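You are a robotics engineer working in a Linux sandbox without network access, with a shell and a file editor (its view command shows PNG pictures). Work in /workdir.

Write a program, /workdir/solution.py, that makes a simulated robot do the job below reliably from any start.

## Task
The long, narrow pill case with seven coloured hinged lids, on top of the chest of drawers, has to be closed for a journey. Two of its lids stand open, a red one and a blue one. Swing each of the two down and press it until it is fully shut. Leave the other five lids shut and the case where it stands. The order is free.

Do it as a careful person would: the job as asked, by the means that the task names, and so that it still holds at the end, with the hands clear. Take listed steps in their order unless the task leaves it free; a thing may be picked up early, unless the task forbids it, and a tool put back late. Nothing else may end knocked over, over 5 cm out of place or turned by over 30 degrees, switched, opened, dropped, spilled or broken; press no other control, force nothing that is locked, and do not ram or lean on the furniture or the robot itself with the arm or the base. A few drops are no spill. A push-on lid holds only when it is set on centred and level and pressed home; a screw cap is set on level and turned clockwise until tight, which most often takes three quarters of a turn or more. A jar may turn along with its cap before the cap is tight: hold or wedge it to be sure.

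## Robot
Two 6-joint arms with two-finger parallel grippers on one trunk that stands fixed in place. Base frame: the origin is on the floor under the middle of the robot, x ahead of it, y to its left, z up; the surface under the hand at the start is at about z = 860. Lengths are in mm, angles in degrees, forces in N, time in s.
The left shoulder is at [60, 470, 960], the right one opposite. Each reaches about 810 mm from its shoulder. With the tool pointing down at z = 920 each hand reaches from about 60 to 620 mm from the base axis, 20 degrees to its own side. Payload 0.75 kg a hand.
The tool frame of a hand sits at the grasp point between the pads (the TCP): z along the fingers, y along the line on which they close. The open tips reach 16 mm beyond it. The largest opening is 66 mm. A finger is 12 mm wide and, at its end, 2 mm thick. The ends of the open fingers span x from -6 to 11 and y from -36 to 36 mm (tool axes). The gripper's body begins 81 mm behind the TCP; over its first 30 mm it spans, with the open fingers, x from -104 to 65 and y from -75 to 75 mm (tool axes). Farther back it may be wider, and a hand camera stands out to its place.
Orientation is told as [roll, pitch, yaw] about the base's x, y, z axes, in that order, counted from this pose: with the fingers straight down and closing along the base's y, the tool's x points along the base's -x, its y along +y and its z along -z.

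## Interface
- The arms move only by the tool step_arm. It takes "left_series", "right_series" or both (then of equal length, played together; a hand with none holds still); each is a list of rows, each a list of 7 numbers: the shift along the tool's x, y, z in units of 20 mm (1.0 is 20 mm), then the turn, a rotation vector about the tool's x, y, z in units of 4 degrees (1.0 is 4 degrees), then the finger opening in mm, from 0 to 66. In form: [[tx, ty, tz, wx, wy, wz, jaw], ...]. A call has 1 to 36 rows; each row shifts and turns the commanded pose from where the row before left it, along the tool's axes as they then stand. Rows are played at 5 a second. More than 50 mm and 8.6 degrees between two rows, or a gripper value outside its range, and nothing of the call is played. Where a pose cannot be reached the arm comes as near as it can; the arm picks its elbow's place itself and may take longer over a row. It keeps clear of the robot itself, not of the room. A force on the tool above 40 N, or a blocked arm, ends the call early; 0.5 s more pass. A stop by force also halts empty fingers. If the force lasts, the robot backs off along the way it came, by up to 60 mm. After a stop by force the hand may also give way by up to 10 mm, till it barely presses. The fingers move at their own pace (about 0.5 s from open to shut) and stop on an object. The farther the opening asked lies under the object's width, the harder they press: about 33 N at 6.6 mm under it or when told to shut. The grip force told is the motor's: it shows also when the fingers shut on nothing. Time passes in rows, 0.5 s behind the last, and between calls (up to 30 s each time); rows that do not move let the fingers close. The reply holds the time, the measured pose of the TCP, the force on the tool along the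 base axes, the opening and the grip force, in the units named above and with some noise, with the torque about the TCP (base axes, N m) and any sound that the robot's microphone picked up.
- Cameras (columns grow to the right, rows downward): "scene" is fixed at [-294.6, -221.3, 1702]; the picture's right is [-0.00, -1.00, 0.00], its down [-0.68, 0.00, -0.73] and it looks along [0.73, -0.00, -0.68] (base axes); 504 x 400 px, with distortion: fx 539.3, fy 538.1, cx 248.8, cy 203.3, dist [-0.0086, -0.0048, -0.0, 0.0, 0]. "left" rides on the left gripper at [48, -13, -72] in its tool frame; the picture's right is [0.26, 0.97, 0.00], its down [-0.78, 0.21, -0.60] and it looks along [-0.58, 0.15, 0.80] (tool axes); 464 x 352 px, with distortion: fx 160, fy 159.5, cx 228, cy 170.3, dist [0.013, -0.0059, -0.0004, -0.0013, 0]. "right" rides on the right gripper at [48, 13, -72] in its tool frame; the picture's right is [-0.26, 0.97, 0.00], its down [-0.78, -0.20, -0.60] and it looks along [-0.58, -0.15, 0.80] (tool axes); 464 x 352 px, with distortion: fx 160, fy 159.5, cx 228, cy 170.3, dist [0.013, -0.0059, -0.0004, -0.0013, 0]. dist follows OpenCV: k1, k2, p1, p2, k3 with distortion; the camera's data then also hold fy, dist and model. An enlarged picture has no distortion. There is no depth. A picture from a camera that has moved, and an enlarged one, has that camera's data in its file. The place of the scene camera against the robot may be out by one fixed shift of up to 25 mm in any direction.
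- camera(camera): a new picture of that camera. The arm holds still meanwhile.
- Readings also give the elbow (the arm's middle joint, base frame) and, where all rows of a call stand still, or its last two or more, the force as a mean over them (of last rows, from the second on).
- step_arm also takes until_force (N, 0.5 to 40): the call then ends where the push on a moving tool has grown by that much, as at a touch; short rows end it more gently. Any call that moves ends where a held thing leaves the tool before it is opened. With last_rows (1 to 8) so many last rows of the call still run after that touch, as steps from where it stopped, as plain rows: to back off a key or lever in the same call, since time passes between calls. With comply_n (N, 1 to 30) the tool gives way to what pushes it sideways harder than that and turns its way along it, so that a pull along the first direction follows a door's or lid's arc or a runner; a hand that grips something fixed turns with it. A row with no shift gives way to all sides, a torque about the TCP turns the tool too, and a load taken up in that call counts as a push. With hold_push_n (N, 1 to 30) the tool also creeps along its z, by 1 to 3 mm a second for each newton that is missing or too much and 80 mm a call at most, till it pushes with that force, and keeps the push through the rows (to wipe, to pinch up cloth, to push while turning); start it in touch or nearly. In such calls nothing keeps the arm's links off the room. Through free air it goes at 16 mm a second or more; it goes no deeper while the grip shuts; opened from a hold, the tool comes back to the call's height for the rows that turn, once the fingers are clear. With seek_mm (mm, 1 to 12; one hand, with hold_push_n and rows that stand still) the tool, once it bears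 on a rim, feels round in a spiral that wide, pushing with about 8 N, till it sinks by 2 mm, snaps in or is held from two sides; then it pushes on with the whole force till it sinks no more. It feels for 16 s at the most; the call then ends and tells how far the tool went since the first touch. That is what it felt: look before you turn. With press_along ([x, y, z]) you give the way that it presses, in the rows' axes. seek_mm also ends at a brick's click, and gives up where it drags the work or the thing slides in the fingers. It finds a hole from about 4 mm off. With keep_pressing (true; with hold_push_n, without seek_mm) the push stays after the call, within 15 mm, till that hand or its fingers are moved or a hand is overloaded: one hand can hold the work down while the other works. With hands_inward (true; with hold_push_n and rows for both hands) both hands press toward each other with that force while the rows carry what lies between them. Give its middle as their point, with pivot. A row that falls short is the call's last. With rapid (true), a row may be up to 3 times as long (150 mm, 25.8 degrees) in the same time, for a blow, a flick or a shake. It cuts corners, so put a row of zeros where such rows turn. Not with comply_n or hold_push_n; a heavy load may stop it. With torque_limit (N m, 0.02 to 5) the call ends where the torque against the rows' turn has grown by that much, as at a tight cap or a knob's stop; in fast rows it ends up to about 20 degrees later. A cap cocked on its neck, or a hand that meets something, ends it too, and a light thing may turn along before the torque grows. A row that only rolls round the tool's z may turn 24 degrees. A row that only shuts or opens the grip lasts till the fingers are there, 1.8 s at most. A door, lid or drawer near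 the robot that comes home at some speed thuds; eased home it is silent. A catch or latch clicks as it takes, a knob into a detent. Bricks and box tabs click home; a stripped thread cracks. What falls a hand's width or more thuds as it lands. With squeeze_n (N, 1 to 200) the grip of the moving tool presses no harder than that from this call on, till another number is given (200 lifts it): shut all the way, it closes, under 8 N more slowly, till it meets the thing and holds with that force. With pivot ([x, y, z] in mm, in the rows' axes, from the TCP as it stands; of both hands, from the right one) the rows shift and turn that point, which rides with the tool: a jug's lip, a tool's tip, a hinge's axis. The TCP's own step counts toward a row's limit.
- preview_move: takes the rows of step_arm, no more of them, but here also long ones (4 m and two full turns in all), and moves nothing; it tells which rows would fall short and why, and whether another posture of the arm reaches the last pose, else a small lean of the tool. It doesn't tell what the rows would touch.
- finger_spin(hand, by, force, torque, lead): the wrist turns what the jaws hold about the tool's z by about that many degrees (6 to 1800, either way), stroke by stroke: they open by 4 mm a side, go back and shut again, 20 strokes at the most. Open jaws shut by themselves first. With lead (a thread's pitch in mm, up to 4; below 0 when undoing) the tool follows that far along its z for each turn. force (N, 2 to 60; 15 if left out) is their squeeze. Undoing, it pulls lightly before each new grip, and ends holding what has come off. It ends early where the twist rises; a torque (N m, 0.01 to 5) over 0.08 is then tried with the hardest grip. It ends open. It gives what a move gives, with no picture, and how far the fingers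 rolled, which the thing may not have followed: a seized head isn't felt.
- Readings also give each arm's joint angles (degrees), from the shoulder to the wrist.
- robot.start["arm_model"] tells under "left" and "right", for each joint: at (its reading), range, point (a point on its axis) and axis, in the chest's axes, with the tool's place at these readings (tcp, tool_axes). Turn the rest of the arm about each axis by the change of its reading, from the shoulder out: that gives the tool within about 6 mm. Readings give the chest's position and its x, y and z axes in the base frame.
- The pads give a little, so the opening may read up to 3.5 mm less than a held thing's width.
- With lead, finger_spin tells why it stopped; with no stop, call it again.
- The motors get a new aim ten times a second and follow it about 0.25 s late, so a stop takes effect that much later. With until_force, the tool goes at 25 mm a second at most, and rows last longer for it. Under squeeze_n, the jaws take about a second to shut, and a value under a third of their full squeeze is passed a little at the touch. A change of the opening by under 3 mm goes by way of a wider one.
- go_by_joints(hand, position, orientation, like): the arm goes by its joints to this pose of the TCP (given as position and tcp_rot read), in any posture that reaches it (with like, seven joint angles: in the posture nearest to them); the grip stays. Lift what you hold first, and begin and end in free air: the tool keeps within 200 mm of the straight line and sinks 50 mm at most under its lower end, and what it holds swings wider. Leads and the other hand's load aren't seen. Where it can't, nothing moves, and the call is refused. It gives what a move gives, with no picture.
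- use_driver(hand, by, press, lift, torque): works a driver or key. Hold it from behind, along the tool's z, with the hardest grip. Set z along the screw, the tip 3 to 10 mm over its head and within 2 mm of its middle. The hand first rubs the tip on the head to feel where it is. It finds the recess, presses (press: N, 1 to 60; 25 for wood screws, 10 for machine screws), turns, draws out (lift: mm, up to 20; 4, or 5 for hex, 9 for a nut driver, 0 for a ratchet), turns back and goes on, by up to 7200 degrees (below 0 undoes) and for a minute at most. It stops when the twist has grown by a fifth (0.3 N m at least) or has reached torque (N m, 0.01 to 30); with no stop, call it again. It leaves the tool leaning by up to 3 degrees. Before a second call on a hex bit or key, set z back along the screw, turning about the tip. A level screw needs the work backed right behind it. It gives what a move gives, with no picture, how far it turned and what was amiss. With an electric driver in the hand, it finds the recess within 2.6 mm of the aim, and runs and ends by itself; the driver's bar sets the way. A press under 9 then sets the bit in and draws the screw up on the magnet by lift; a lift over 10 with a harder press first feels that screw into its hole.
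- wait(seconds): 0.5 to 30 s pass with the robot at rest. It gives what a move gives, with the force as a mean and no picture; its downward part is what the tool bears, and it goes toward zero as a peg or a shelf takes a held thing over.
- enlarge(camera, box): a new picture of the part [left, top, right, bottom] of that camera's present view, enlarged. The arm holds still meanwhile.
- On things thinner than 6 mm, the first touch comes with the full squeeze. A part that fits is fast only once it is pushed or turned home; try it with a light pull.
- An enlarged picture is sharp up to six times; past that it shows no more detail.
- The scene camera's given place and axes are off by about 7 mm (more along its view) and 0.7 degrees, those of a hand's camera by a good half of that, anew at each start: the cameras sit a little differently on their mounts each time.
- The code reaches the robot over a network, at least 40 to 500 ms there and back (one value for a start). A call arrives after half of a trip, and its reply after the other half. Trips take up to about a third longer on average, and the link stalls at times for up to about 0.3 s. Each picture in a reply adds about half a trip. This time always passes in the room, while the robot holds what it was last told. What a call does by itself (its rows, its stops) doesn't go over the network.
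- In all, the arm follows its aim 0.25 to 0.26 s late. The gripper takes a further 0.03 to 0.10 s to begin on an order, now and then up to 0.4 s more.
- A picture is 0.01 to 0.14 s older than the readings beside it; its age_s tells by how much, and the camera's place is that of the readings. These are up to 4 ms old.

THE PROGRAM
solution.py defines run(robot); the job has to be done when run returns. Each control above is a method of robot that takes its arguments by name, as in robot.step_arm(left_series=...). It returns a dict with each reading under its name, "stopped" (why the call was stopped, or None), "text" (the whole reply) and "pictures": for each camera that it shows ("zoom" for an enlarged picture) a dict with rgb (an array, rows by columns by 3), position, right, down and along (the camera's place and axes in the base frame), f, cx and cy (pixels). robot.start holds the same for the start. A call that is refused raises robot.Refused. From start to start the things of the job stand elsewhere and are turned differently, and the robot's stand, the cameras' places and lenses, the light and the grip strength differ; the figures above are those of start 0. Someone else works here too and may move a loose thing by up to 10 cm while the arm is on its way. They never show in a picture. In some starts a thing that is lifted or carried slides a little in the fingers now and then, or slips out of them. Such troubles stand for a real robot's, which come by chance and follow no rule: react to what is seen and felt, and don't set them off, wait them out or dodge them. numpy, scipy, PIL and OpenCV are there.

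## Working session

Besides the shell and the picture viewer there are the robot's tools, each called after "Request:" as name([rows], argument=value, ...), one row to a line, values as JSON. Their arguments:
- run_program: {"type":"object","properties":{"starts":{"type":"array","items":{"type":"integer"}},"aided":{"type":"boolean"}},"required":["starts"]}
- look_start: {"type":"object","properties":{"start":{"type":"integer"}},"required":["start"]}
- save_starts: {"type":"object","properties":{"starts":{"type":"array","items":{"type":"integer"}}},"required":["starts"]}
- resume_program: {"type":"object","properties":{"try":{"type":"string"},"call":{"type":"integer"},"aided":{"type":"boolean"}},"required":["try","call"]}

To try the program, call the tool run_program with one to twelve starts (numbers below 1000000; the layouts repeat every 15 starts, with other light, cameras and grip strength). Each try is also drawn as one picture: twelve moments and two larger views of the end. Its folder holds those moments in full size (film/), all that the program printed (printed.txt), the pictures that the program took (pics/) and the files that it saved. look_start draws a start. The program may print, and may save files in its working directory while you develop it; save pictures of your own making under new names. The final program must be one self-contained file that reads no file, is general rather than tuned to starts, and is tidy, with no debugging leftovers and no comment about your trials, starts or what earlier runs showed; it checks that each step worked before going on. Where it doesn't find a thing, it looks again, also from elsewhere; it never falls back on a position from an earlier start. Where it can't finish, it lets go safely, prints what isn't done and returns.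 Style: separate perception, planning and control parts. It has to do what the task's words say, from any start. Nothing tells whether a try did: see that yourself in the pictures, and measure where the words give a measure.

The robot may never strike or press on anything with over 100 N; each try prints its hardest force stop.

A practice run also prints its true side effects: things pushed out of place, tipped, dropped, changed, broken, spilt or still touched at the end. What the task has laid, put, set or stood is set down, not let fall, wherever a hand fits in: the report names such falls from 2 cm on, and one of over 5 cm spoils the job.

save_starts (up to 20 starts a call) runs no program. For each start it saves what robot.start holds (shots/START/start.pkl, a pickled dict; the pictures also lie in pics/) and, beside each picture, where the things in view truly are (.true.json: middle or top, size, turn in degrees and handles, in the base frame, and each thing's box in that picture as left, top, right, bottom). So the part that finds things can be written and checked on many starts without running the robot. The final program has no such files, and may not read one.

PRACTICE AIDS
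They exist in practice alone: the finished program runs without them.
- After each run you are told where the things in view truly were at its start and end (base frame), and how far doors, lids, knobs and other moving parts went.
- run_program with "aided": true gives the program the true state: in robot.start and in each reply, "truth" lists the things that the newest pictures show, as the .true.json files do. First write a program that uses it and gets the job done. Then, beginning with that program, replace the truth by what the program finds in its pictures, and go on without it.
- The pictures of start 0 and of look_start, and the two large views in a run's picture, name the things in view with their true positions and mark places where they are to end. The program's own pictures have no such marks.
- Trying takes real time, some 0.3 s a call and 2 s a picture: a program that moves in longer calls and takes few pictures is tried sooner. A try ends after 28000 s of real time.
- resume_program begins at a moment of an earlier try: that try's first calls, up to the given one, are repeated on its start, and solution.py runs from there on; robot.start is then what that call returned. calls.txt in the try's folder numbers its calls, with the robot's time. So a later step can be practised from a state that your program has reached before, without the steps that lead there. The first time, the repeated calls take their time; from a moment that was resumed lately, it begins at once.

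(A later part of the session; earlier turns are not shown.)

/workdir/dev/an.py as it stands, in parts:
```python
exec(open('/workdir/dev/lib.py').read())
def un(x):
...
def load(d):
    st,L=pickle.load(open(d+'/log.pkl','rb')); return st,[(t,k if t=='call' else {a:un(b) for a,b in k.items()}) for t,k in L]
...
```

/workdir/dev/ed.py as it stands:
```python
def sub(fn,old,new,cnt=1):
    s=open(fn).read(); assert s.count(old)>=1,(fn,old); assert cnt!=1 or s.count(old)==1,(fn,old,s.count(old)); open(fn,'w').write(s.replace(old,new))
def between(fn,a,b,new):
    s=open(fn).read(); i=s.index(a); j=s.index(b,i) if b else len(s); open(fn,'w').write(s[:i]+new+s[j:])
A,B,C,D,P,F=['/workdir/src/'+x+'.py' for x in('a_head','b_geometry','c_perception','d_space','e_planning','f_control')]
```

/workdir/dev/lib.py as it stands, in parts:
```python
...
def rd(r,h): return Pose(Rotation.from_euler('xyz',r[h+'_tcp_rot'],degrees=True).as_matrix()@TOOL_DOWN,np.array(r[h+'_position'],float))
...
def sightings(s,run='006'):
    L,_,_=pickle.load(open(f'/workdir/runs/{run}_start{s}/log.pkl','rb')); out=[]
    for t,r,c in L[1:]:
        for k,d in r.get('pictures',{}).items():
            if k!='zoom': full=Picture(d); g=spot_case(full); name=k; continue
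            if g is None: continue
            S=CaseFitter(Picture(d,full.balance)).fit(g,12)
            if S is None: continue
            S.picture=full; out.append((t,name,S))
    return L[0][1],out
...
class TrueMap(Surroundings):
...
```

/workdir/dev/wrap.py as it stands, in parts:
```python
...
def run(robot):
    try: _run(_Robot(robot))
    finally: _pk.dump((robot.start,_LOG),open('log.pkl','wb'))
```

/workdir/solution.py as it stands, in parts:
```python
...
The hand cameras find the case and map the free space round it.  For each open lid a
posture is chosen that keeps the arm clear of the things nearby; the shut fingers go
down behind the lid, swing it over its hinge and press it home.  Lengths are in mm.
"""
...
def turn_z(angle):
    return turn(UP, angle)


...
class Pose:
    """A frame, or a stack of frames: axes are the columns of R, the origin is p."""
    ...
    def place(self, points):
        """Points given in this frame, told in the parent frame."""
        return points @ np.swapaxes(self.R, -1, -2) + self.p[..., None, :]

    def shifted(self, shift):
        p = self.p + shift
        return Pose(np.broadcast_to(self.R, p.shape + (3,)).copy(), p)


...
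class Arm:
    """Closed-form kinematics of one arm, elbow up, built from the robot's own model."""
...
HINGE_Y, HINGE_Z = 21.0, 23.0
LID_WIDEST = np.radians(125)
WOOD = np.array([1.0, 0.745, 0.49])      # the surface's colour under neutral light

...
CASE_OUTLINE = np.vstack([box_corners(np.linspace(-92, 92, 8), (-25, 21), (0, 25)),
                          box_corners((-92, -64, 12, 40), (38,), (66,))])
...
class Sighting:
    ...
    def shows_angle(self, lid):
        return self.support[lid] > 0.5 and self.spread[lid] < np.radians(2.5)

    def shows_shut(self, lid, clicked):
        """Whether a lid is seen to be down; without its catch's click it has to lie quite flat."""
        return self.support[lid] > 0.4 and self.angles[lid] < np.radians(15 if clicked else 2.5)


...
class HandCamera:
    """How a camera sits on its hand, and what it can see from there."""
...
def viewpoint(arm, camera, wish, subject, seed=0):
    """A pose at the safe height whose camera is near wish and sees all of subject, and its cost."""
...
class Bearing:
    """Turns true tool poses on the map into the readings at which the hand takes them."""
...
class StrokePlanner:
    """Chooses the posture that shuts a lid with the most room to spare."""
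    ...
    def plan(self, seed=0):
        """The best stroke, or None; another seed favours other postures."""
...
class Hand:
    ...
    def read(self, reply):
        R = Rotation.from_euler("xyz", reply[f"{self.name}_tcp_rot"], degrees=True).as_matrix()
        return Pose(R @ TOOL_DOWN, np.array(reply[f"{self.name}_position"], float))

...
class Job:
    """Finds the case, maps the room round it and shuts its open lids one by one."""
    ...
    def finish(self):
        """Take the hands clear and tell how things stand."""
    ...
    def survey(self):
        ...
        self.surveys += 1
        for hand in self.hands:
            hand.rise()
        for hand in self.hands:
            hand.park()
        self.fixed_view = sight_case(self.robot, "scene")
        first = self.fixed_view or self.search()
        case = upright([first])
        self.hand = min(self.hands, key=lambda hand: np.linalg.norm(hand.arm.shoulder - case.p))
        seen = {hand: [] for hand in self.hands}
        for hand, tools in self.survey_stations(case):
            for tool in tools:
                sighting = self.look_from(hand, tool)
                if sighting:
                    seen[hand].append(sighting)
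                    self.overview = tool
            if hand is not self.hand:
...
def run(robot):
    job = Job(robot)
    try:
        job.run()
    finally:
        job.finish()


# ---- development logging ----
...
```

Request:
run_program(starts=[1,6,12,13])

```text
start 1: the program ran to its end; ended at 287 s after 162 calls; force stops 0; side effects: none; picture: runs/012_start1/film.png
truly, at the start (base frame, mm): Monday lid middle [397.0, -132.0, 904.0], turned to 110.0 degrees (shut 0.0, open 125.0); Friday lid middle [494.0, -170.0, 904.0], turned to 110.0 degrees (shut 0.0, open 125.0); teacup middle [390.0, -330.0, 891.0], turned -110.0 degrees; mug middle [410.0, 80.0, 907.0], turned -70.0 degrees; Tuesday lid middle [410.0, -170.0, 884.0], turned to -0.0 degrees (shut 0.0, open 125.0); Wednesday lid middle [434.0, -179.0, 884.0], turned to -0.0 degrees (shut 0.0, open 125.0); Thursday lid middle [459.0, -189.0, 884.0], turned to -0.0 degrees (shut 0.0, open 125.0); lid middle [570.0, -310.0, 1070.0], turned -90.0 degrees; Monday tablet middle [386.0, -159.0, 866.0], turned -13.0 degrees; pill box middle [459.0, -188.0, 871.0], turned -22.0 degrees; Saturday lid middle [507.0, -208.0, 884.0], turned to -0.0 degrees (shut 0.0, open 125.0); water bottle middle [570.0, -310.0, 966.0], turned -90.0 degrees; milk jug middle [440.0, -480.0, 910.0], turned -170.0 degrees; Sunday lid middle [531.0, -218.0, 884.0], turned to -0.0 degrees (shut 0.0, open 125.0); teaspoon middle [350.0, 250.0, 867.0], turned 100.0 degrees; mug middle [580.0, 30.0, 907.0], turned -120.0 degrees
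truly, at the end (base frame, mm): Monday lid middle [386.0, -160.0, 884.0], turned to -0.0 degrees (shut 0.0, open 125.0); Friday lid middle [483.0, -199.0, 884.0], turned to -0.0 degrees (shut 0.0, open 125.0); teacup middle [390.0, -330.0, 891.0], turned -110.0 degrees; kettle lid middle [541.0, 345.0, 1075.0], turned to -0.0 degrees (shut 0.0, open 82.0); milk jug middle [440.0, -480.0, 910.0], turned -170.0 degrees; teaspoon middle [350.0, 250.0, 867.0], turned 100.0 degrees; kettle switch middle [443.0, 293.0, 898.0], turned to 0.0 degrees (shut 0.0, open 14.0); lid middle [570.0, -310.0, 1070.0], turned -90.0 degrees; kettle middle [540.0, 317.0, 974.0], turned -90.0 degrees; water bottle middle [570.0, -310.0, 966.0], turned -90.0 degrees; Tuesday lid middle [411.0, -170.0, 884.0], turned to -0.0 degrees (shut 0.0, open 125.0); Wednesday lid middle [435.0, -179.0, 884.0], turned to -0.0 degrees (shut 0.0, open 125.0); kettle base middle [540.0, 348.0, 871.0], turned -90.0 degrees; Thursday lid middle [459.0, -189.0, 884.0], turned to -0.0 degrees (shut 0.0, open 125.0); pill box middle [459.0, -188.0, 871.0], turned -21.0 degrees; Saturday lid middle [507.0, -208.0, 884.0], turned to -0.0 degrees (shut 0.0, open 125.0)
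truly, parts that move: Monday lid turns from 0 (shut) to 125 (open) degrees: 110 at the start, -0 to 110 on the way, -0 at the end; Friday lid turns from 0 (shut) to 125 (open) degrees: 110 at the start, -0 to 110.1 on the way, -0 at the end; Tuesday lid turns from 0 (shut) to 125 (open) degrees: -0 at the start, -0 to -0 on the way, -0 at the end; Wednesday lid turns from 0 (shut) to 125 (open) degrees: -0 at the start, -0 to -0 on the way, -0 at the end; Thursday lid turns from 0 (shut) to 125 (open) degrees: -0 at the start, -0 to -0 on the way, -0 at the end; Saturday lid turns from 0 (shut) to 125 (open) degrees: -0 at the start, -0 to -0 on the way, -0 at the end; Sunday lid turns from 0 (shut) to 125 (open) degrees: -0 at the start, -0 to -0 on the way, -0 at the end; kettle switch turns from 0 (shut) to 14 (open) degrees: 0 at the start, 0 to 0 on the way, 0 at the end
FAULT: scene blind
judge 0 110.9 sup 1.0 spr 1.0 False False
FAULT: swing cut short
Trying again: injected
judge 0 53.9 sup 1.0 spr 1.0 False False
judge 0 -0.0 sup 1.0 spr 1.9 True True
judge 4 110.0 sup 1.0 spr 1.3 False False
FAULT: press left out
judge 4 17.0 sup 1.0 spr 2.2 False False
judge 4 17.9 sup 1.0 spr 1.6 False False
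judge 4 -1.5 sup 1.0 spr 4.6 True True
Done: the red and the blue lid are shut.

start 6: the program ran to its end; ended at 478 s after 222 calls; force stops 0; side effects: none; picture: runs/012_start6/film.png
truly, at the start (base frame, mm): Monday lid middle [521.0, -187.0, 904.0], turned to 110.0 degrees (shut 0.0, open 125.0); Friday lid middle [418.0, -196.0, 904.0], turned to 110.0 degrees (shut 0.0, open 125.0); milk jug middle [440.0, -430.0, 910.0], turned -170.0 degrees; mug middle [410.0, 130.0, 907.0], turned -70.0 degrees; lid middle [570.0, -260.0, 1070.0], turned -90.0 degrees; Sunday lid middle [363.0, -171.0, 884.0], turned to -0.0 degrees (shut 0.0, open 125.0); Saturday lid middle [389.0, -169.0, 884.0], turned to -0.0 degrees (shut 0.0, open 125.0); teacup middle [390.0, -280.0, 891.0], turned -110.0 degrees; Thursday lid middle [441.0, -164.0, 884.0], turned to -0.0 degrees (shut 0.0, open 125.0); Friday tablet middle [415.0, -167.0, 866.0], turned -167.0 degrees; water bottle middle [570.0, -260.0, 966.0], turned -90.0 degrees; pill box middle [441.0, -165.0, 871.0], turned -175.0 degrees; Wednesday lid middle [467.0, -162.0, 884.0], turned to -0.0 degrees (shut 0.0, open 125.0); Tuesday lid middle [493.0, -160.0, 884.0], turned to -0.0 degrees (shut 0.0, open 125.0); jar candle middle [630.0, -410.0, 905.0], turned -100.0 degrees; Monday tablet middle [519.0, -158.0, 866.0], turned -167.0 degrees
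truly, at the end (base frame, mm): Monday lid middle [518.0, -156.0, 884.0], turned to -0.0 degrees (shut 0.0, open 125.0); Friday lid middle [414.0, -166.0, 884.0], turned to -0.0 degrees (shut 0.0, open 125.0); teaspoon middle [350.0, 300.0, 867.0], turned 100.0 degrees; milk jug middle [440.0, -430.0, 910.0], turned -170.0 degrees; kettle switch middle [443.0, 343.0, 898.0], turned to 0.0 degrees (shut 0.0, open 14.0); teacup middle [390.0, -280.0, 891.0], turned -110.0 degrees; kettle middle [540.0, 367.0, 974.0], turned -90.0 degrees; lid middle [570.0, -260.0, 1070.0], turned -90.0 degrees; Sunday lid middle [363.0, -171.0, 884.0], turned to -0.0 degrees (shut 0.0, open 125.0); kettle base middle [540.0, 398.0, 871.0], turned -90.0 degrees; Saturday lid middle [388.0, -168.0, 884.0], turned to -0.0 degrees (shut 0.0, open 125.0); mug middle [410.0, 130.0, 907.0], turned -70.0 degrees; water bottle middle [570.0, -260.0, 966.0], turned -90.0 degrees; Thursday lid middle [440.0, -164.0, 884.0], turned to -0.0 degrees (shut 0.0, open 125.0); pill box middle [440.0, -164.0, 871.0], turned -175.0 degrees; Wednesday lid middle [466.0, -161.0, 884.0], turned to -0.0 degrees (shut 0.0, open 125.0)
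truly, parts that move: Monday lid turns from 0 (shut) to 125 (open) degrees: 110 at the start, -0 to 110 on the way, -0 at the end; Friday lid turns from 0 (shut) to 125 (open) degrees: 110 at the start, -0 to 110.1 on the way, -0 at the end; Sunday lid turns from 0 (shut) to 125 (open) degrees: -0 at the start, -0 to -0 on the way, -0 at the end; Saturday lid turns from 0 (shut) to 125 (open) degrees: -0 at the start, -0 to -0 on the way, -0 at the end; Thursday lid turns from 0 (shut) to 125 (open) degrees: -0 at the start, -0 to -0 on the way, -0 at the end; Wednesday lid turns from 0 (shut) to 125 (open) degrees: -0 at the start, -0 to -0 on the way, -0 at the end; Tuesday lid turns from 0 (shut) to 125 (open) degrees: -0 at the start, -0 to -0 on the way, -0 at the end; kettle switch turns from 0 (shut) to 14 (open) degrees: 0 at the start, 0 to 0 on the way, 0 at the end
FAULT: scene blind
judge 0 110.2 sup 0.8 spr 1.4 False False
FAULT: swing cut short
Trying again: injected
judge 0 48.1 sup 0.8 spr 1.3 False False
Trying again: the red lid stands otherwise than planned for
judge 0 45.9 sup 0.8 spr 0.7 False False
judge 0 0.5 sup 0.9 spr 1.2 True True
judge 4 111.5 sup 1.0 spr 1.4 False False
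FAULT: press left out
judge 4 8.8 sup 1.0 spr 3.4 False False
judge 4 6.1 sup 1.0 spr 1.7 False False
Trying again: the blue lid stands otherwise than planned for
judge 4 7.7 sup 1.0 spr 2.7 False False
judge 4 -1.3 sup 1.0 spr 1.5 True True
Done: the red and the blue lid are shut.

start 12: the program ran to its end; ended at 460 s after 222 calls; force stops 0; side effects: none; picture: runs/012_start12/film.png
truly, at the start (base frame, mm): Monday lid middle [535.0, -79.0, 904.0], turned to 110.0 degrees (shut 0.0, open 125.0); Friday lid middle [573.0, -176.0, 904.0], turned to 110.0 degrees (shut 0.0, open 125.0); mug middle [410.0, 80.0, 907.0], turned -70.0 degrees; teacup middle [390.0, -330.0, 891.0], turned -110.0 degrees; lid middle [570.0, -310.0, 1070.0], turned -90.0 degrees; water bottle middle [570.0, -310.0, 966.0], turned -90.0 degrees; Monday tablet middle [508.0, -89.0, 866.0], turned -61.0 degrees; mug middle [580.0, 30.0, 907.0], turned -120.0 degrees; Tuesday lid middle [516.0, -114.0, 884.0], turned to -0.0 degrees (shut 0.0, open 125.0); milk jug middle [440.0, -480.0, 910.0], turned -170.0 degrees; teaspoon middle [350.0, 250.0, 867.0], turned 100.0 degrees; Saturday lid middle [554.0, -211.0, 884.0], turned to -0.0 degrees (shut 0.0, open 125.0); Sunday lid middle [563.0, -235.0, 884.0], turned to -0.0 degrees (shut 0.0, open 125.0); Thursday lid middle [535.0, -162.0, 884.0], turned to -0.0 degrees (shut 0.0, open 125.0); Wednesday lid middle [526.0, -138.0, 884.0], turned to -0.0 degrees (shut 0.0, open 125.0); Friday tablet middle [545.0, -186.0, 866.0], turned -61.0 degrees
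truly, at the end (base frame, mm): Monday lid middle [507.0, -89.0, 884.0], turned to -0.0 degrees (shut 0.0, open 125.0); Friday lid middle [545.0, -186.0, 884.0], turned to -0.0 degrees (shut 0.0, open 125.0); teacup middle [390.0, -330.0, 891.0], turned -110.0 degrees; milk jug middle [440.0, -480.0, 910.0], turned -170.0 degrees; teaspoon middle [350.0, 250.0, 867.0], turned 100.0 degrees; kettle switch middle [443.0, 293.0, 898.0], turned to 0.0 degrees (shut 0.0, open 14.0); lid middle [570.0, -310.0, 1070.0], turned -90.0 degrees; kettle middle [540.0, 317.0, 974.0], turned -90.0 degrees; water bottle middle [570.0, -310.0, 966.0], turned -90.0 degrees; kettle base middle [540.0, 348.0, 871.0], turned -90.0 degrees; Sunday lid middle [563.0, -235.0, 884.0], turned to -0.0 degrees (shut 0.0, open 125.0); mug middle [410.0, 80.0, 907.0], turned -70.0 degrees; Saturday lid middle [554.0, -211.0, 884.0], turned to -0.0 degrees (shut 0.0, open 125.0)
truly, parts that move: Monday lid turns from 0 (shut) to 125 (open) degrees: 110 at the start, -0 to 110 on the way, -0 at the end; Friday lid turns from 0 (shut) to 125 (open) degrees: 110 at the start, -0 to 110.1 on the way, -0 at the end; Tuesday lid turns from 0 (shut) to 125 (open) degrees: -0 at the start, -0 to -0 on the way, -0 at the end; Saturday lid turns from 0 (shut) to 125 (open) degrees: -0 at the start, -0 to -0 on the way, -0 at the end; Sunday lid turns from 0 (shut) to 125 (open) degrees: -0 at the start, -0 to -0 on the way, -0 at the end; Thursday lid turns from 0 (shut) to 125 (open) degrees: -0 at the start, -0 to -0 on the way, -0 at the end; Wednesday lid turns from 0 (shut) to 125 (open) degrees: -0 at the start, -0 to -0 on the way, -0 at the end; kettle lid turns from 0 (shut) to 82 (open) degrees: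 -0 at the start, -0 to -0 on the way, -0 at the end
FAULT: scene blind
judge 0 110.0 sup 1.0 spr 1.1 False False
FAULT: swing cut short
Trying again: injected
judge 0 49.5 sup 0.9 spr 0.9 False False
Trying again: the red lid stands otherwise than planned for
judge 0 52.1 sup 0.4 spr 0.8 False False
judge 0 0.4 sup 1.0 spr 1.8 True True
judge 4 108.2 sup 1.0 spr 1.0 False False
FAULT: press left out
judge 4 22.2 sup 1.0 spr 0.7 False False
judge 4 22.0 sup 1.0 spr 1.2 False False
judge 4 -0.0 sup 1.0 spr 2.5 True True
Done: the red and the blue lid are shut.

start 13: the program ran to its end; ended at 286 s after 165 calls; force stops 0; side effects: none; picture: runs/012_start13/film.png
truly, at the start (base frame, mm): Monday lid middle [498.0, -89.0, 904.0], turned to 110.0 degrees (shut 0.0, open 125.0); Friday lid middle [424.0, -163.0, 904.0], turned to 110.0 degrees (shut 0.0, open 125.0); mug middle [410.0, 80.0, 907.0], turned -70.0 degrees; teacup middle [390.0, -330.0, 891.0], turned -110.0 degrees; lid middle [570.0, -310.0, 1070.0], turned -90.0 degrees; Sunday lid middle [366.0, -179.0, 884.0], turned to -0.0 degrees (shut 0.0, open 125.0); Saturday lid middle [385.0, -160.0, 884.0], turned to -0.0 degrees (shut 0.0, open 125.0); water bottle middle [570.0, -310.0, 966.0], turned -90.0 degrees; Thursday lid middle [421.0, -123.0, 884.0], turned to -0.0 degrees (shut 0.0, open 125.0); Friday tablet middle [404.0, -142.0, 866.0], turned -127.0 degrees; Wednesday lid middle [440.0, -105.0, 884.0], turned to -0.0 degrees (shut 0.0, open 125.0); pill box middle [422.0, -124.0, 871.0], turned -135.0 degrees; Tuesday lid middle [458.0, -86.0, 884.0], turned to -0.0 degrees (shut 0.0, open 125.0); milk jug middle [440.0, -480.0, 910.0], turned -170.0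 degrees; teaspoon middle [350.0, 250.0, 867.0], turned 100.0 degrees; lid middle [640.0, -150.0, 967.0], turned -90.0 degrees
truly, at the end (base frame, mm): Monday lid middle [475.0, -68.0, 884.0], turned to -0.0 degrees (shut 0.0, open 125.0); Friday lid middle [402.0, -142.0, 884.0], turned to -0.0 degrees (shut 0.0, open 125.0); teacup middle [390.0, -330.0, 891.0], turned -110.0 degrees; kettle lid middle [541.0, 345.0, 1075.0], turned to -0.0 degrees (shut 0.0, open 82.0); milk jug middle [440.0, -480.0, 910.0], turned -170.0 degrees; teaspoon middle [350.0, 250.0, 867.0], turned 100.0 degrees; kettle switch middle [443.0, 293.0, 898.0], turned to 0.0 degrees (shut 0.0, open 14.0); lid middle [570.0, -310.0, 1070.0], turned -90.0 degrees; kettle middle [540.0, 317.0, 974.0], turned -90.0 degrees; Sunday lid middle [366.0, -179.0, 884.0], turned to -0.0 degrees (shut 0.0, open 125.0); water bottle middle [570.0, -310.0, 966.0], turned -90.0 degrees; Saturday lid middle [384.0, -160.0, 884.0], turned to -0.0 degrees (shut 0.0, open 125.0); kettle base middle [540.0, 348.0, 871.0], turned -90.0 degrees; Thursday lid middle [420.0, -123.0, 884.0], turned to -0.0 degrees (shut 0.0, open 125.0); pill box middle [421.0, -124.0, 871.0], turned -135.0 degrees; mug middle [410.0, 80.0, 907.0], turned -70.0 degrees
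truly, parts that move: Monday lid turns from 0 (shut) to 125 (open) degrees: 110 at the start, -0 to 110 on the way, -0 at the end; Friday lid turns from 0 (shut) to 125 (open) degrees: 110 at the start, -0 to 110.1 on the way, -0 at the end; Sunday lid turns from 0 (shut) to 125 (open) degrees: -0 at the start, -0 to -0 on the way, -0 at the end; Saturday lid turns from 0 (shut) to 125 (open) degrees: -0 at the start, -0 to -0 on the way, -0 at the end; Thursday lid turns from 0 (shut) to 125 (open) degrees: -0 at the start, -0 to -0 on the way, -0 at the end; Wednesday lid turns from 0 (shut) to 125 (open) degrees: -0 at the start, -0 to -0 on the way, -0 at the end; Tuesday lid turns from 0 (shut) to 125 (open) degrees: -0 at the start, -0 to -0 on the way, -0 at the end; kettle lid turns from 0 (shut) to 82 (open) degrees: -0 at the start, -0 to -0 on the way, -0 at the end
FAULT: scene blind
judge 0 111.8 sup 1.0 spr 1.0 False False
FAULT: swing cut short
Trying again: injected
judge 0 56.7 sup 1.0 spr 1.1 False False
judge 0 -0.0 sup 1.0 spr 1.5 True True
judge 4 112.4 sup 1.0 spr 0.8 False False
FAULT: press left out
judge 4 9.7 sup 1.0 spr 1.4 False False
judge 4 13.1 sup 1.0 spr 2.5 False False
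judge 4 -0.2 sup 1.0 spr 1.3 True True
Done: the red and the blue lid are shut.
```

```bash
cd /workdir; python - <<'EOF'
exec(open('/workdir/dev/ed.py').read())
sub(C,"LID_WIDEST = np.radians(125)\n","")
sub(C,'''        """Whether a lid is seen to be down; without its catch's click it has to lie quite flat."""
        return self.support[lid] > 0.4 and self.angles[lid] < np.radians(15 if clicked else 2.5)
''','''        """Whether a lid is seen to be down; without its catch's click it has to lie flat beyond doubt."""
        if clicked:
            return self.support[lid] > 0.4 and self.angles[lid] < np.radians(15)
        return self.shows_angle(lid) and self.angles[lid] + self.spread[lid] < np.radians(3)
''')
sub(A,'''posture is chosen that keeps the arm clear of the things nearby; the shut fingers go
down behind the lid, swing it over its hinge and press it home.  Lengths are in mm.''','''posture is chosen that keeps the arm clear of the things nearby; a fingertip goes down
behind the lid, swings it over its hinge and presses it home.  Lengths are in mm.''')
sub(F,'''        job.run()
    finally:
        job.finish()
''','''        job.run()
    except Exception as error:           # whatever went wrong, the hands are still taken clear
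        print(f"Giving up: {error!r}")
    job.finish()
''')
EOF
cat > dev/fault2.py <<'EOF'


# ---- development: the map is made to disagree with the room, as after a move of the case ----
_F=dict(early=1,late=1)
_survey=Job.survey
def _survey2(self):
    _survey(self); print('survey',self.surveys,self.hand.name,self.surroundings.case.p.round())
    if _F['early']:
        _F['early']=0; d=np.array([-30,40.,0]); print('FAULT: case mapped 50 mm off')
        self.surroundings.case=self.surroundings.case.shifted(d)
        if self.fixed_view: self.fixed_view.case=self.fixed_view.case.shifted(d)
Job.survey=_survey2
_behind=Job.get_behind
def _behind2(self,lid,way):
    if lid==4 and _F['late']:
        _F['late']=0; d=np.array([-18,18.,0]); print('FAULT: case aimed at 25 mm off'); self.fixed_view=None
        way=way.shifted(self.bearing.frame.R@d); self.surroundings.case=self.surroundings.case.shifted(d)
    return _behind(self,lid,way)
Job.get_behind=_behind2
EOF
cat src/*.py dev/wrap.py dev/fault2.py | sed 's/self.hand = min(self.hands, key=lambda hand: np.linalg.norm(hand.arm.shoulder - case.p))/self.hand = min(self.hands, key=lambda hand: np.linalg.norm(hand.arm.shoulder - case.p - [0, 100, 0]))/' > solution.py; grep -c "0, 100, 0" solution.py; python -c "import solution"
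cat > /tmp/far.py <<'EOF'
exec(open('/workdir/dev/lib.py').read())
st=pickle.load(open(sorted(glob.glob('/workdir/shots/*/start.pkl'))[0],'rb'))
for name in('left','right'):
  arm=Arm(name,st); cam=HandCamera(st['pictures'][name],rd(st,name))
  for p in ([790,0,860.],[700,-590,860],[200,590,860],[640,-60,860]):
    case=Pose(turn_z(np.array(.4)),np.array(p,float)); M=TrueMap(1,case)
    ang=np.radians([110,0,0,0,110,0,0])
    try:
        v=viewpoint(arm,cam,case.p+[90,0,330],case.place(CASE_OUTLINE))[1]
        print(name,p,round(v) if np.isfinite(v) else v,StrokePlanner(arm,cam,M,Bearing(),ang,0).plan() is not None)
    except Exception as e: print(name,p,'EXC',repr(e))
EOF
python /tmp/far.py
```

```text
1
left [790, 0, 860.0] inf False
left [700, -590, 860] inf False
left [200, 590, 860] inf True
left [640, -60, 860] 331 False
right [790, 0, 860.0] inf False
right [700, -590, 860] 290 True
right [200, 590, 860] inf False
right [640, -60, 860] 269 True
```

Request:
run_program(starts=[9,10,4])

```text
start 9: the program ran to its end; ended at 300 s after 179 calls; force stops 0; side effects: none; picture: runs/013_start9/film.png
truly, at the start (base frame, mm): Monday lid middle [321.0, -35.0, 904.0], turned to 110.0 degrees (shut 0.0, open 125.0); Friday lid middle [423.0, -17.0, 904.0], turned to 110.0 degrees (shut 0.0, open 125.0); teacup middle [390.0, -330.0, 891.0], turned -110.0 degrees; Tuesday lid middle [352.0, -60.0, 884.0], turned to -0.0 degrees (shut 0.0, open 125.0); Wednesday lid middle [378.0, -56.0, 884.0], turned to -0.0 degrees (shut 0.0, open 125.0); Thursday lid middle [403.0, -51.0, 884.0], turned to -0.0 degrees (shut 0.0, open 125.0); Monday tablet middle [326.0, -64.0, 866.0], turned 18.0 degrees; pill box middle [403.0, -50.0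, 871.0], turned 10.0 degrees; mug middle [410.0, 80.0, 907.0], turned -70.0 degrees; Saturday lid middle [454.0, -42.0, 884.0], turned to -0.0 degrees (shut 0.0, open 125.0); Friday tablet middle [429.0, -45.0, 866.0], turned 18.0 degrees; Sunday lid middle [480.0, -37.0, 884.0], turned to -0.0 degrees (shut 0.0, open 125.0); water bottle middle [570.0, -310.0, 966.0], turned -90.0 degrees; lid middle [640.0, -150.0, 967.0], turned -90.0 degrees; tea tin middle [640.0, -150.0, 916.0], turned -90.0 degrees; teaspoon middle [350.0, 250.0, 867.0], turned 100.0 degrees
truly, at the end (base frame, mm): Monday lid middle [326.0, -65.0, 884.0], turned to -0.0 degrees (shut 0.0, open 125.0); Friday lid middle [428.0, -46.0, 884.0], turned to -0.0 degrees (shut 0.0, open 125.0); teacup middle [390.0, -330.0, 891.0], turned -110.0 degrees; milk jug middle [440.0, -480.0, 910.0], turned -170.0 degrees; teaspoon middle [350.0, 250.0, 867.0], turned 100.0 degrees; kettle switch middle [443.0, 293.0, 898.0], turned to 0.0 degrees (shut 0.0, open 14.0); lid middle [570.0, -310.0, 1070.0], turned -90.0 degrees; kettle middle [540.0, 317.0, 974.0], turned -90.0 degrees; water bottle middle [570.0, -310.0, 966.0], turned -90.0 degrees; kettle base middle [540.0, 348.0, 871.0], turned -90.0 degrees; mug middle [410.0, 80.0, 907.0], turned -70.0 degrees; jar candle middle [630.0, -460.0, 905.0], turned -100.0 degrees
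truly, parts that move: Monday lid turns from 0 (shut) to 125 (open) degrees: 110 at the start, -0 to 110 on the way, -0 at the end; Friday lid turns from 0 (shut) to 125 (open) degrees: 110 at the start, -0 to 110.1 on the way, -0 at the end; Tuesday lid turns from 0 (shut) to 125 (open) degrees: -0 at the start, -0 to -0 on the way, -0 at the end; Wednesday lid turns from 0 (shut) to 125 (open) degrees: -0 at the start, -0 to -0 on the way, -0 at the end; Thursday lid turns from 0 (shut) to 125 (open) degrees: -0 at the start, -0 to -0 on the way, -0 at the end; Saturday lid turns from 0 (shut) to 125 (open) degrees: -0 at the start, -0 to -0 on the way, -0 at the end; Sunday lid turns from 0 (shut) to 125 (open) degrees: -0 at the start, -0 to -0 on the way, -0 at the end; kettle switch turns from 0 (shut) to 14 (open) degrees: 0 at the start, 0 to 0 on the way, 0 at the end
survey 1 left [406. -66. 860.]
FAULT: case mapped 50 mm off
Trying again: the case is not where the map has it
survey 2 left [405. -67. 860.]
FAULT: case aimed at 25 mm off
Trying again: the case seems to have been moved
survey 3 left [408. -68. 860.]
Done: the red and the blue lid are shut.

start 10: the program ran to its end; ended at 380 s after 189 calls; force stops 0; side effects: none; picture: runs/013_start10/film.png
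truly, at the start (base frame, mm): Monday lid middle [478.0, -109.0, 904.0], turned to 110.0 degrees (shut 0.0, open 125.0); Friday lid middle [374.0, -110.0, 904.0], turned to 110.0 degrees (shut 0.0, open 125.0); teacup middle [390.0, -280.0, 891.0], turned -110.0 degrees; lid middle [570.0, -260.0, 1070.0], turned -90.0 degrees; Sunday lid middle [322.0, -81.0, 884.0], turned to -0.0 degrees (shut 0.0, open 125.0); mug middle [410.0, 130.0, 907.0], turned -70.0 degrees; Saturday lid middle [348.0, -80.0, 884.0], turned to -0.0 degrees (shut 0.0, open 125.0); milk jug middle [440.0, -430.0, 910.0], turned -170.0 degrees; Thursday lid middle [400.0, -80.0, 884.0], turned to -0.0 degrees (shut 0.0, open 125.0); Friday tablet middle [374.0, -81.0, 866.0], turned -171.0 degrees; water bottle middle [570.0, -260.0, 966.0], turned -90.0 degrees; Wednesday lid middle [426.0, -80.0, 884.0], turned to -0.0 degrees (shut 0.0, open 125.0); pill box middle [400.0, -81.0, 871.0], turned -180.0 degrees; Tuesday lid middle [452.0, -80.0, 884.0], turned to -0.0 degrees (shut 0.0, open 125.0); Monday tablet middle [478.0, -80.0, 866.0], turned -171.0 degrees; mug middle [580.0, 80.0, 907.0], turned -120.0 degrees
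truly, at the end (base frame, mm): Monday lid middle [479.0, -79.0, 884.0], turned to -0.0 degrees (shut 0.0, open 125.0); Friday lid middle [375.0, -80.0, 884.0], turned to -0.0 degrees (shut 0.0, open 125.0); milk jug middle [440.0, -430.0, 910.0], turned -170.0 degrees; teaspoon middle [350.0, 300.0, 867.0], turned 100.0 degrees; kettle switch middle [443.0, 343.0, 898.0], turned to 0.0 degrees (shut 0.0, open 14.0); teacup middle [390.0, -280.0, 891.0], turned -110.0 degrees; kettle middle [540.0, 367.0, 974.0], turned -90.0 degrees; lid middle [570.0, -260.0, 1070.0], turned -90.0 degrees; kettle base middle [540.0, 398.0, 871.0], turned -90.0 degrees; mug middle [410.0, 130.0, 907.0], turned -70.0 degrees; water bottle middle [570.0, -260.0, 966.0], turned -90.0 degrees; Sunday lid middle [323.0, -81.0, 884.0], turned to -0.0 degrees (shut 0.0, open 125.0); Saturday lid middle [349.0, -81.0, 884.0], turned to -0.0 degrees (shut 0.0, open 125.0)
truly, parts that move: Monday lid turns from 0 (shut) to 125 (open) degrees: 110 at the start, -0 to 125 on the way, -0 at the end; Friday lid turns from 0 (shut) to 125 (open) degrees: 110 at the start, -0 to 110.1 on the way, -0 at the end; Sunday lid turns from 0 (shut) to 125 (open) degrees: -0 at the start, -0 to -0 on the way, -0 at the end; Saturday lid turns from 0 (shut) to 125 (open) degrees: -0 at the start, -0 to -0 on the way, -0 at the end; Thursday lid turns from 0 (shut) to 125 (open) degrees: -0 at the start, -0 to -0 on the way, -0 at the end; Wednesday lid turns from 0 (shut) to 125 (open) degrees: -0 at the start, -0 to -0 on the way, -0 at the end; Tuesday lid turns from 0 (shut) to 125 (open) degrees: -0 at the start, -0 to -0 on the way, -0 at the end; kettle lid turns from 0 (shut) to 82 (open) degrees: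 -0 at the start, -0 to -0 on the way, -0 at the end
survey 1 left [397. -87. 860.]
FAULT: case mapped 50 mm off
Trying again: the case seems to have been moved
survey 2 left [396. -87. 860.]
FAULT: case aimed at 25 mm off
Trying again: the case seems to have been moved
survey 3 left [396. -90. 860.]
Done: the red and the blue lid are shut.

start 4: the program ran to its end; ended at 371 s after 180 calls; force stops 0; side effects: none; picture: runs/013_start4/film.png
truly, at the start (base frame, mm): Monday lid middle [503.0, -207.0, 904.0], turned to 110.0 degrees (shut 0.0, open 125.0); Friday lid middle [415.0, -151.0, 904.0], turned to 110.0 degrees (shut 0.0, open 125.0); teacup middle [390.0, -330.0, 891.0], turned -110.0 degrees; milk jug middle [440.0, -480.0, 910.0], turned -170.0 degrees; lid middle [570.0, -310.0, 1070.0], turned -90.0 degrees; mug middle [410.0, 80.0, 907.0], turned -70.0 degrees; water bottle middle [570.0, -310.0, 966.0], turned -90.0 degrees; Sunday lid middle [388.0, -97.0, 884.0], turned to -0.0 degrees (shut 0.0, open 125.0); Saturday lid middle [410.0, -111.0, 884.0], turned to -0.0 degrees (shut 0.0, open 125.0); Thursday lid middle [454.0, -139.0, 884.0], turned to -0.0 degrees (shut 0.0, open 125.0); Tuesday lid middle [497.0, -167.0, 884.0], turned to -0.0 degrees (shut 0.0, open 125.0); Wednesday lid middle [475.0, -153.0, 884.0], turned to -0.0 degrees (shut 0.0, open 125.0); pill box middle [453.0, -140.0, 871.0], turned 147.0 degrees; teaspoon middle [350.0, 250.0, 867.0], turned 100.0 degrees; jar candle middle [630.0, -460.0, 905.0], turned -100.0 degrees; mug middle [580.0, 30.0, 907.0], turned -120.0 degrees
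truly, at the end (base frame, mm): Monday lid middle [520.0, -181.0, 884.0], turned to -0.0 degrees (shut 0.0, open 125.0); Friday lid middle [432.0, -125.0, 884.0], turned to -0.0 degrees (shut 0.0, open 125.0); kettle lid middle [541.0, 345.0, 1075.0], turned to -0.0 degrees (shut 0.0, open 82.0); teacup middle [390.0, -330.0, 891.0], turned -110.0 degrees; milk jug middle [440.0, -480.0, 910.0], turned -170.0 degrees; teaspoon middle [350.0, 250.0, 867.0], turned 100.0 degrees; kettle switch middle [443.0, 293.0, 898.0], turned to 0.0 degrees (shut 0.0, open 14.0); lid middle [570.0, -310.0, 1070.0], turned -90.0 degrees; kettle middle [540.0, 317.0, 974.0], turned -90.0 degrees; water bottle middle [570.0, -310.0, 966.0], turned -90.0 degrees; kettle base middle [540.0, 348.0, 871.0], turned -90.0 degrees; Thursday lid middle [454.0, -139.0, 884.0], turned to -0.0 degrees (shut 0.0, open 125.0); Wednesday lid middle [476.0, -153.0, 884.0], turned to -0.0 degrees (shut 0.0, open 125.0); Saturday lid middle [410.0, -111.0, 884.0], turned to -0.0 degrees (shut 0.0, open 125.0); mug middle [410.0, 80.0, 907.0], turned -70.0 degrees; Tuesday lid middle [498.0, -167.0, 884.0], turned to -0.0 degrees (shut 0.0, open 125.0)
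truly, parts that move: Monday lid turns from 0 (shut) to 125 (open) degrees: 110 at the start, -0 to 110 on the way, -0 at the end; Friday lid turns from 0 (shut) to 125 (open) degrees: 110 at the start, -0 to 110.1 on the way, -0 at the end; Sunday lid turns from 0 (shut) to 125 (open) degrees: -0 at the start, -0 to -0 on the way, -0 at the end; Saturday lid turns from 0 (shut) to 125 (open) degrees: -0 at the start, -0 to -0 on the way, -0 at the end; Thursday lid turns from 0 (shut) to 125 (open) degrees: -0 at the start, -0 to -0 on the way, -0 at the end; Tuesday lid turns from 0 (shut) to 125 (open) degrees: -0 at the start, -0 to -0 on the way, -0 at the end; Wednesday lid turns from 0 (shut) to 125 (open) degrees: -0 at the start, -0 to -0 on the way, -0 at the end; kettle switch turns from 0 (shut) to 14 (open) degrees: 0 at the start, 0 to 0 on the way, 0 at the end
survey 1 right [ 457. -133.  860.]
FAULT: case mapped 50 mm off
Trying again: the case is not where the map has it
survey 2 right [ 462. -138.  860.]
FAULT: case aimed at 25 mm off
Trying again: the case seems to have been moved
survey 3 right [ 457. -137.  860.]
Done: the red and the blue lid are shut.
```

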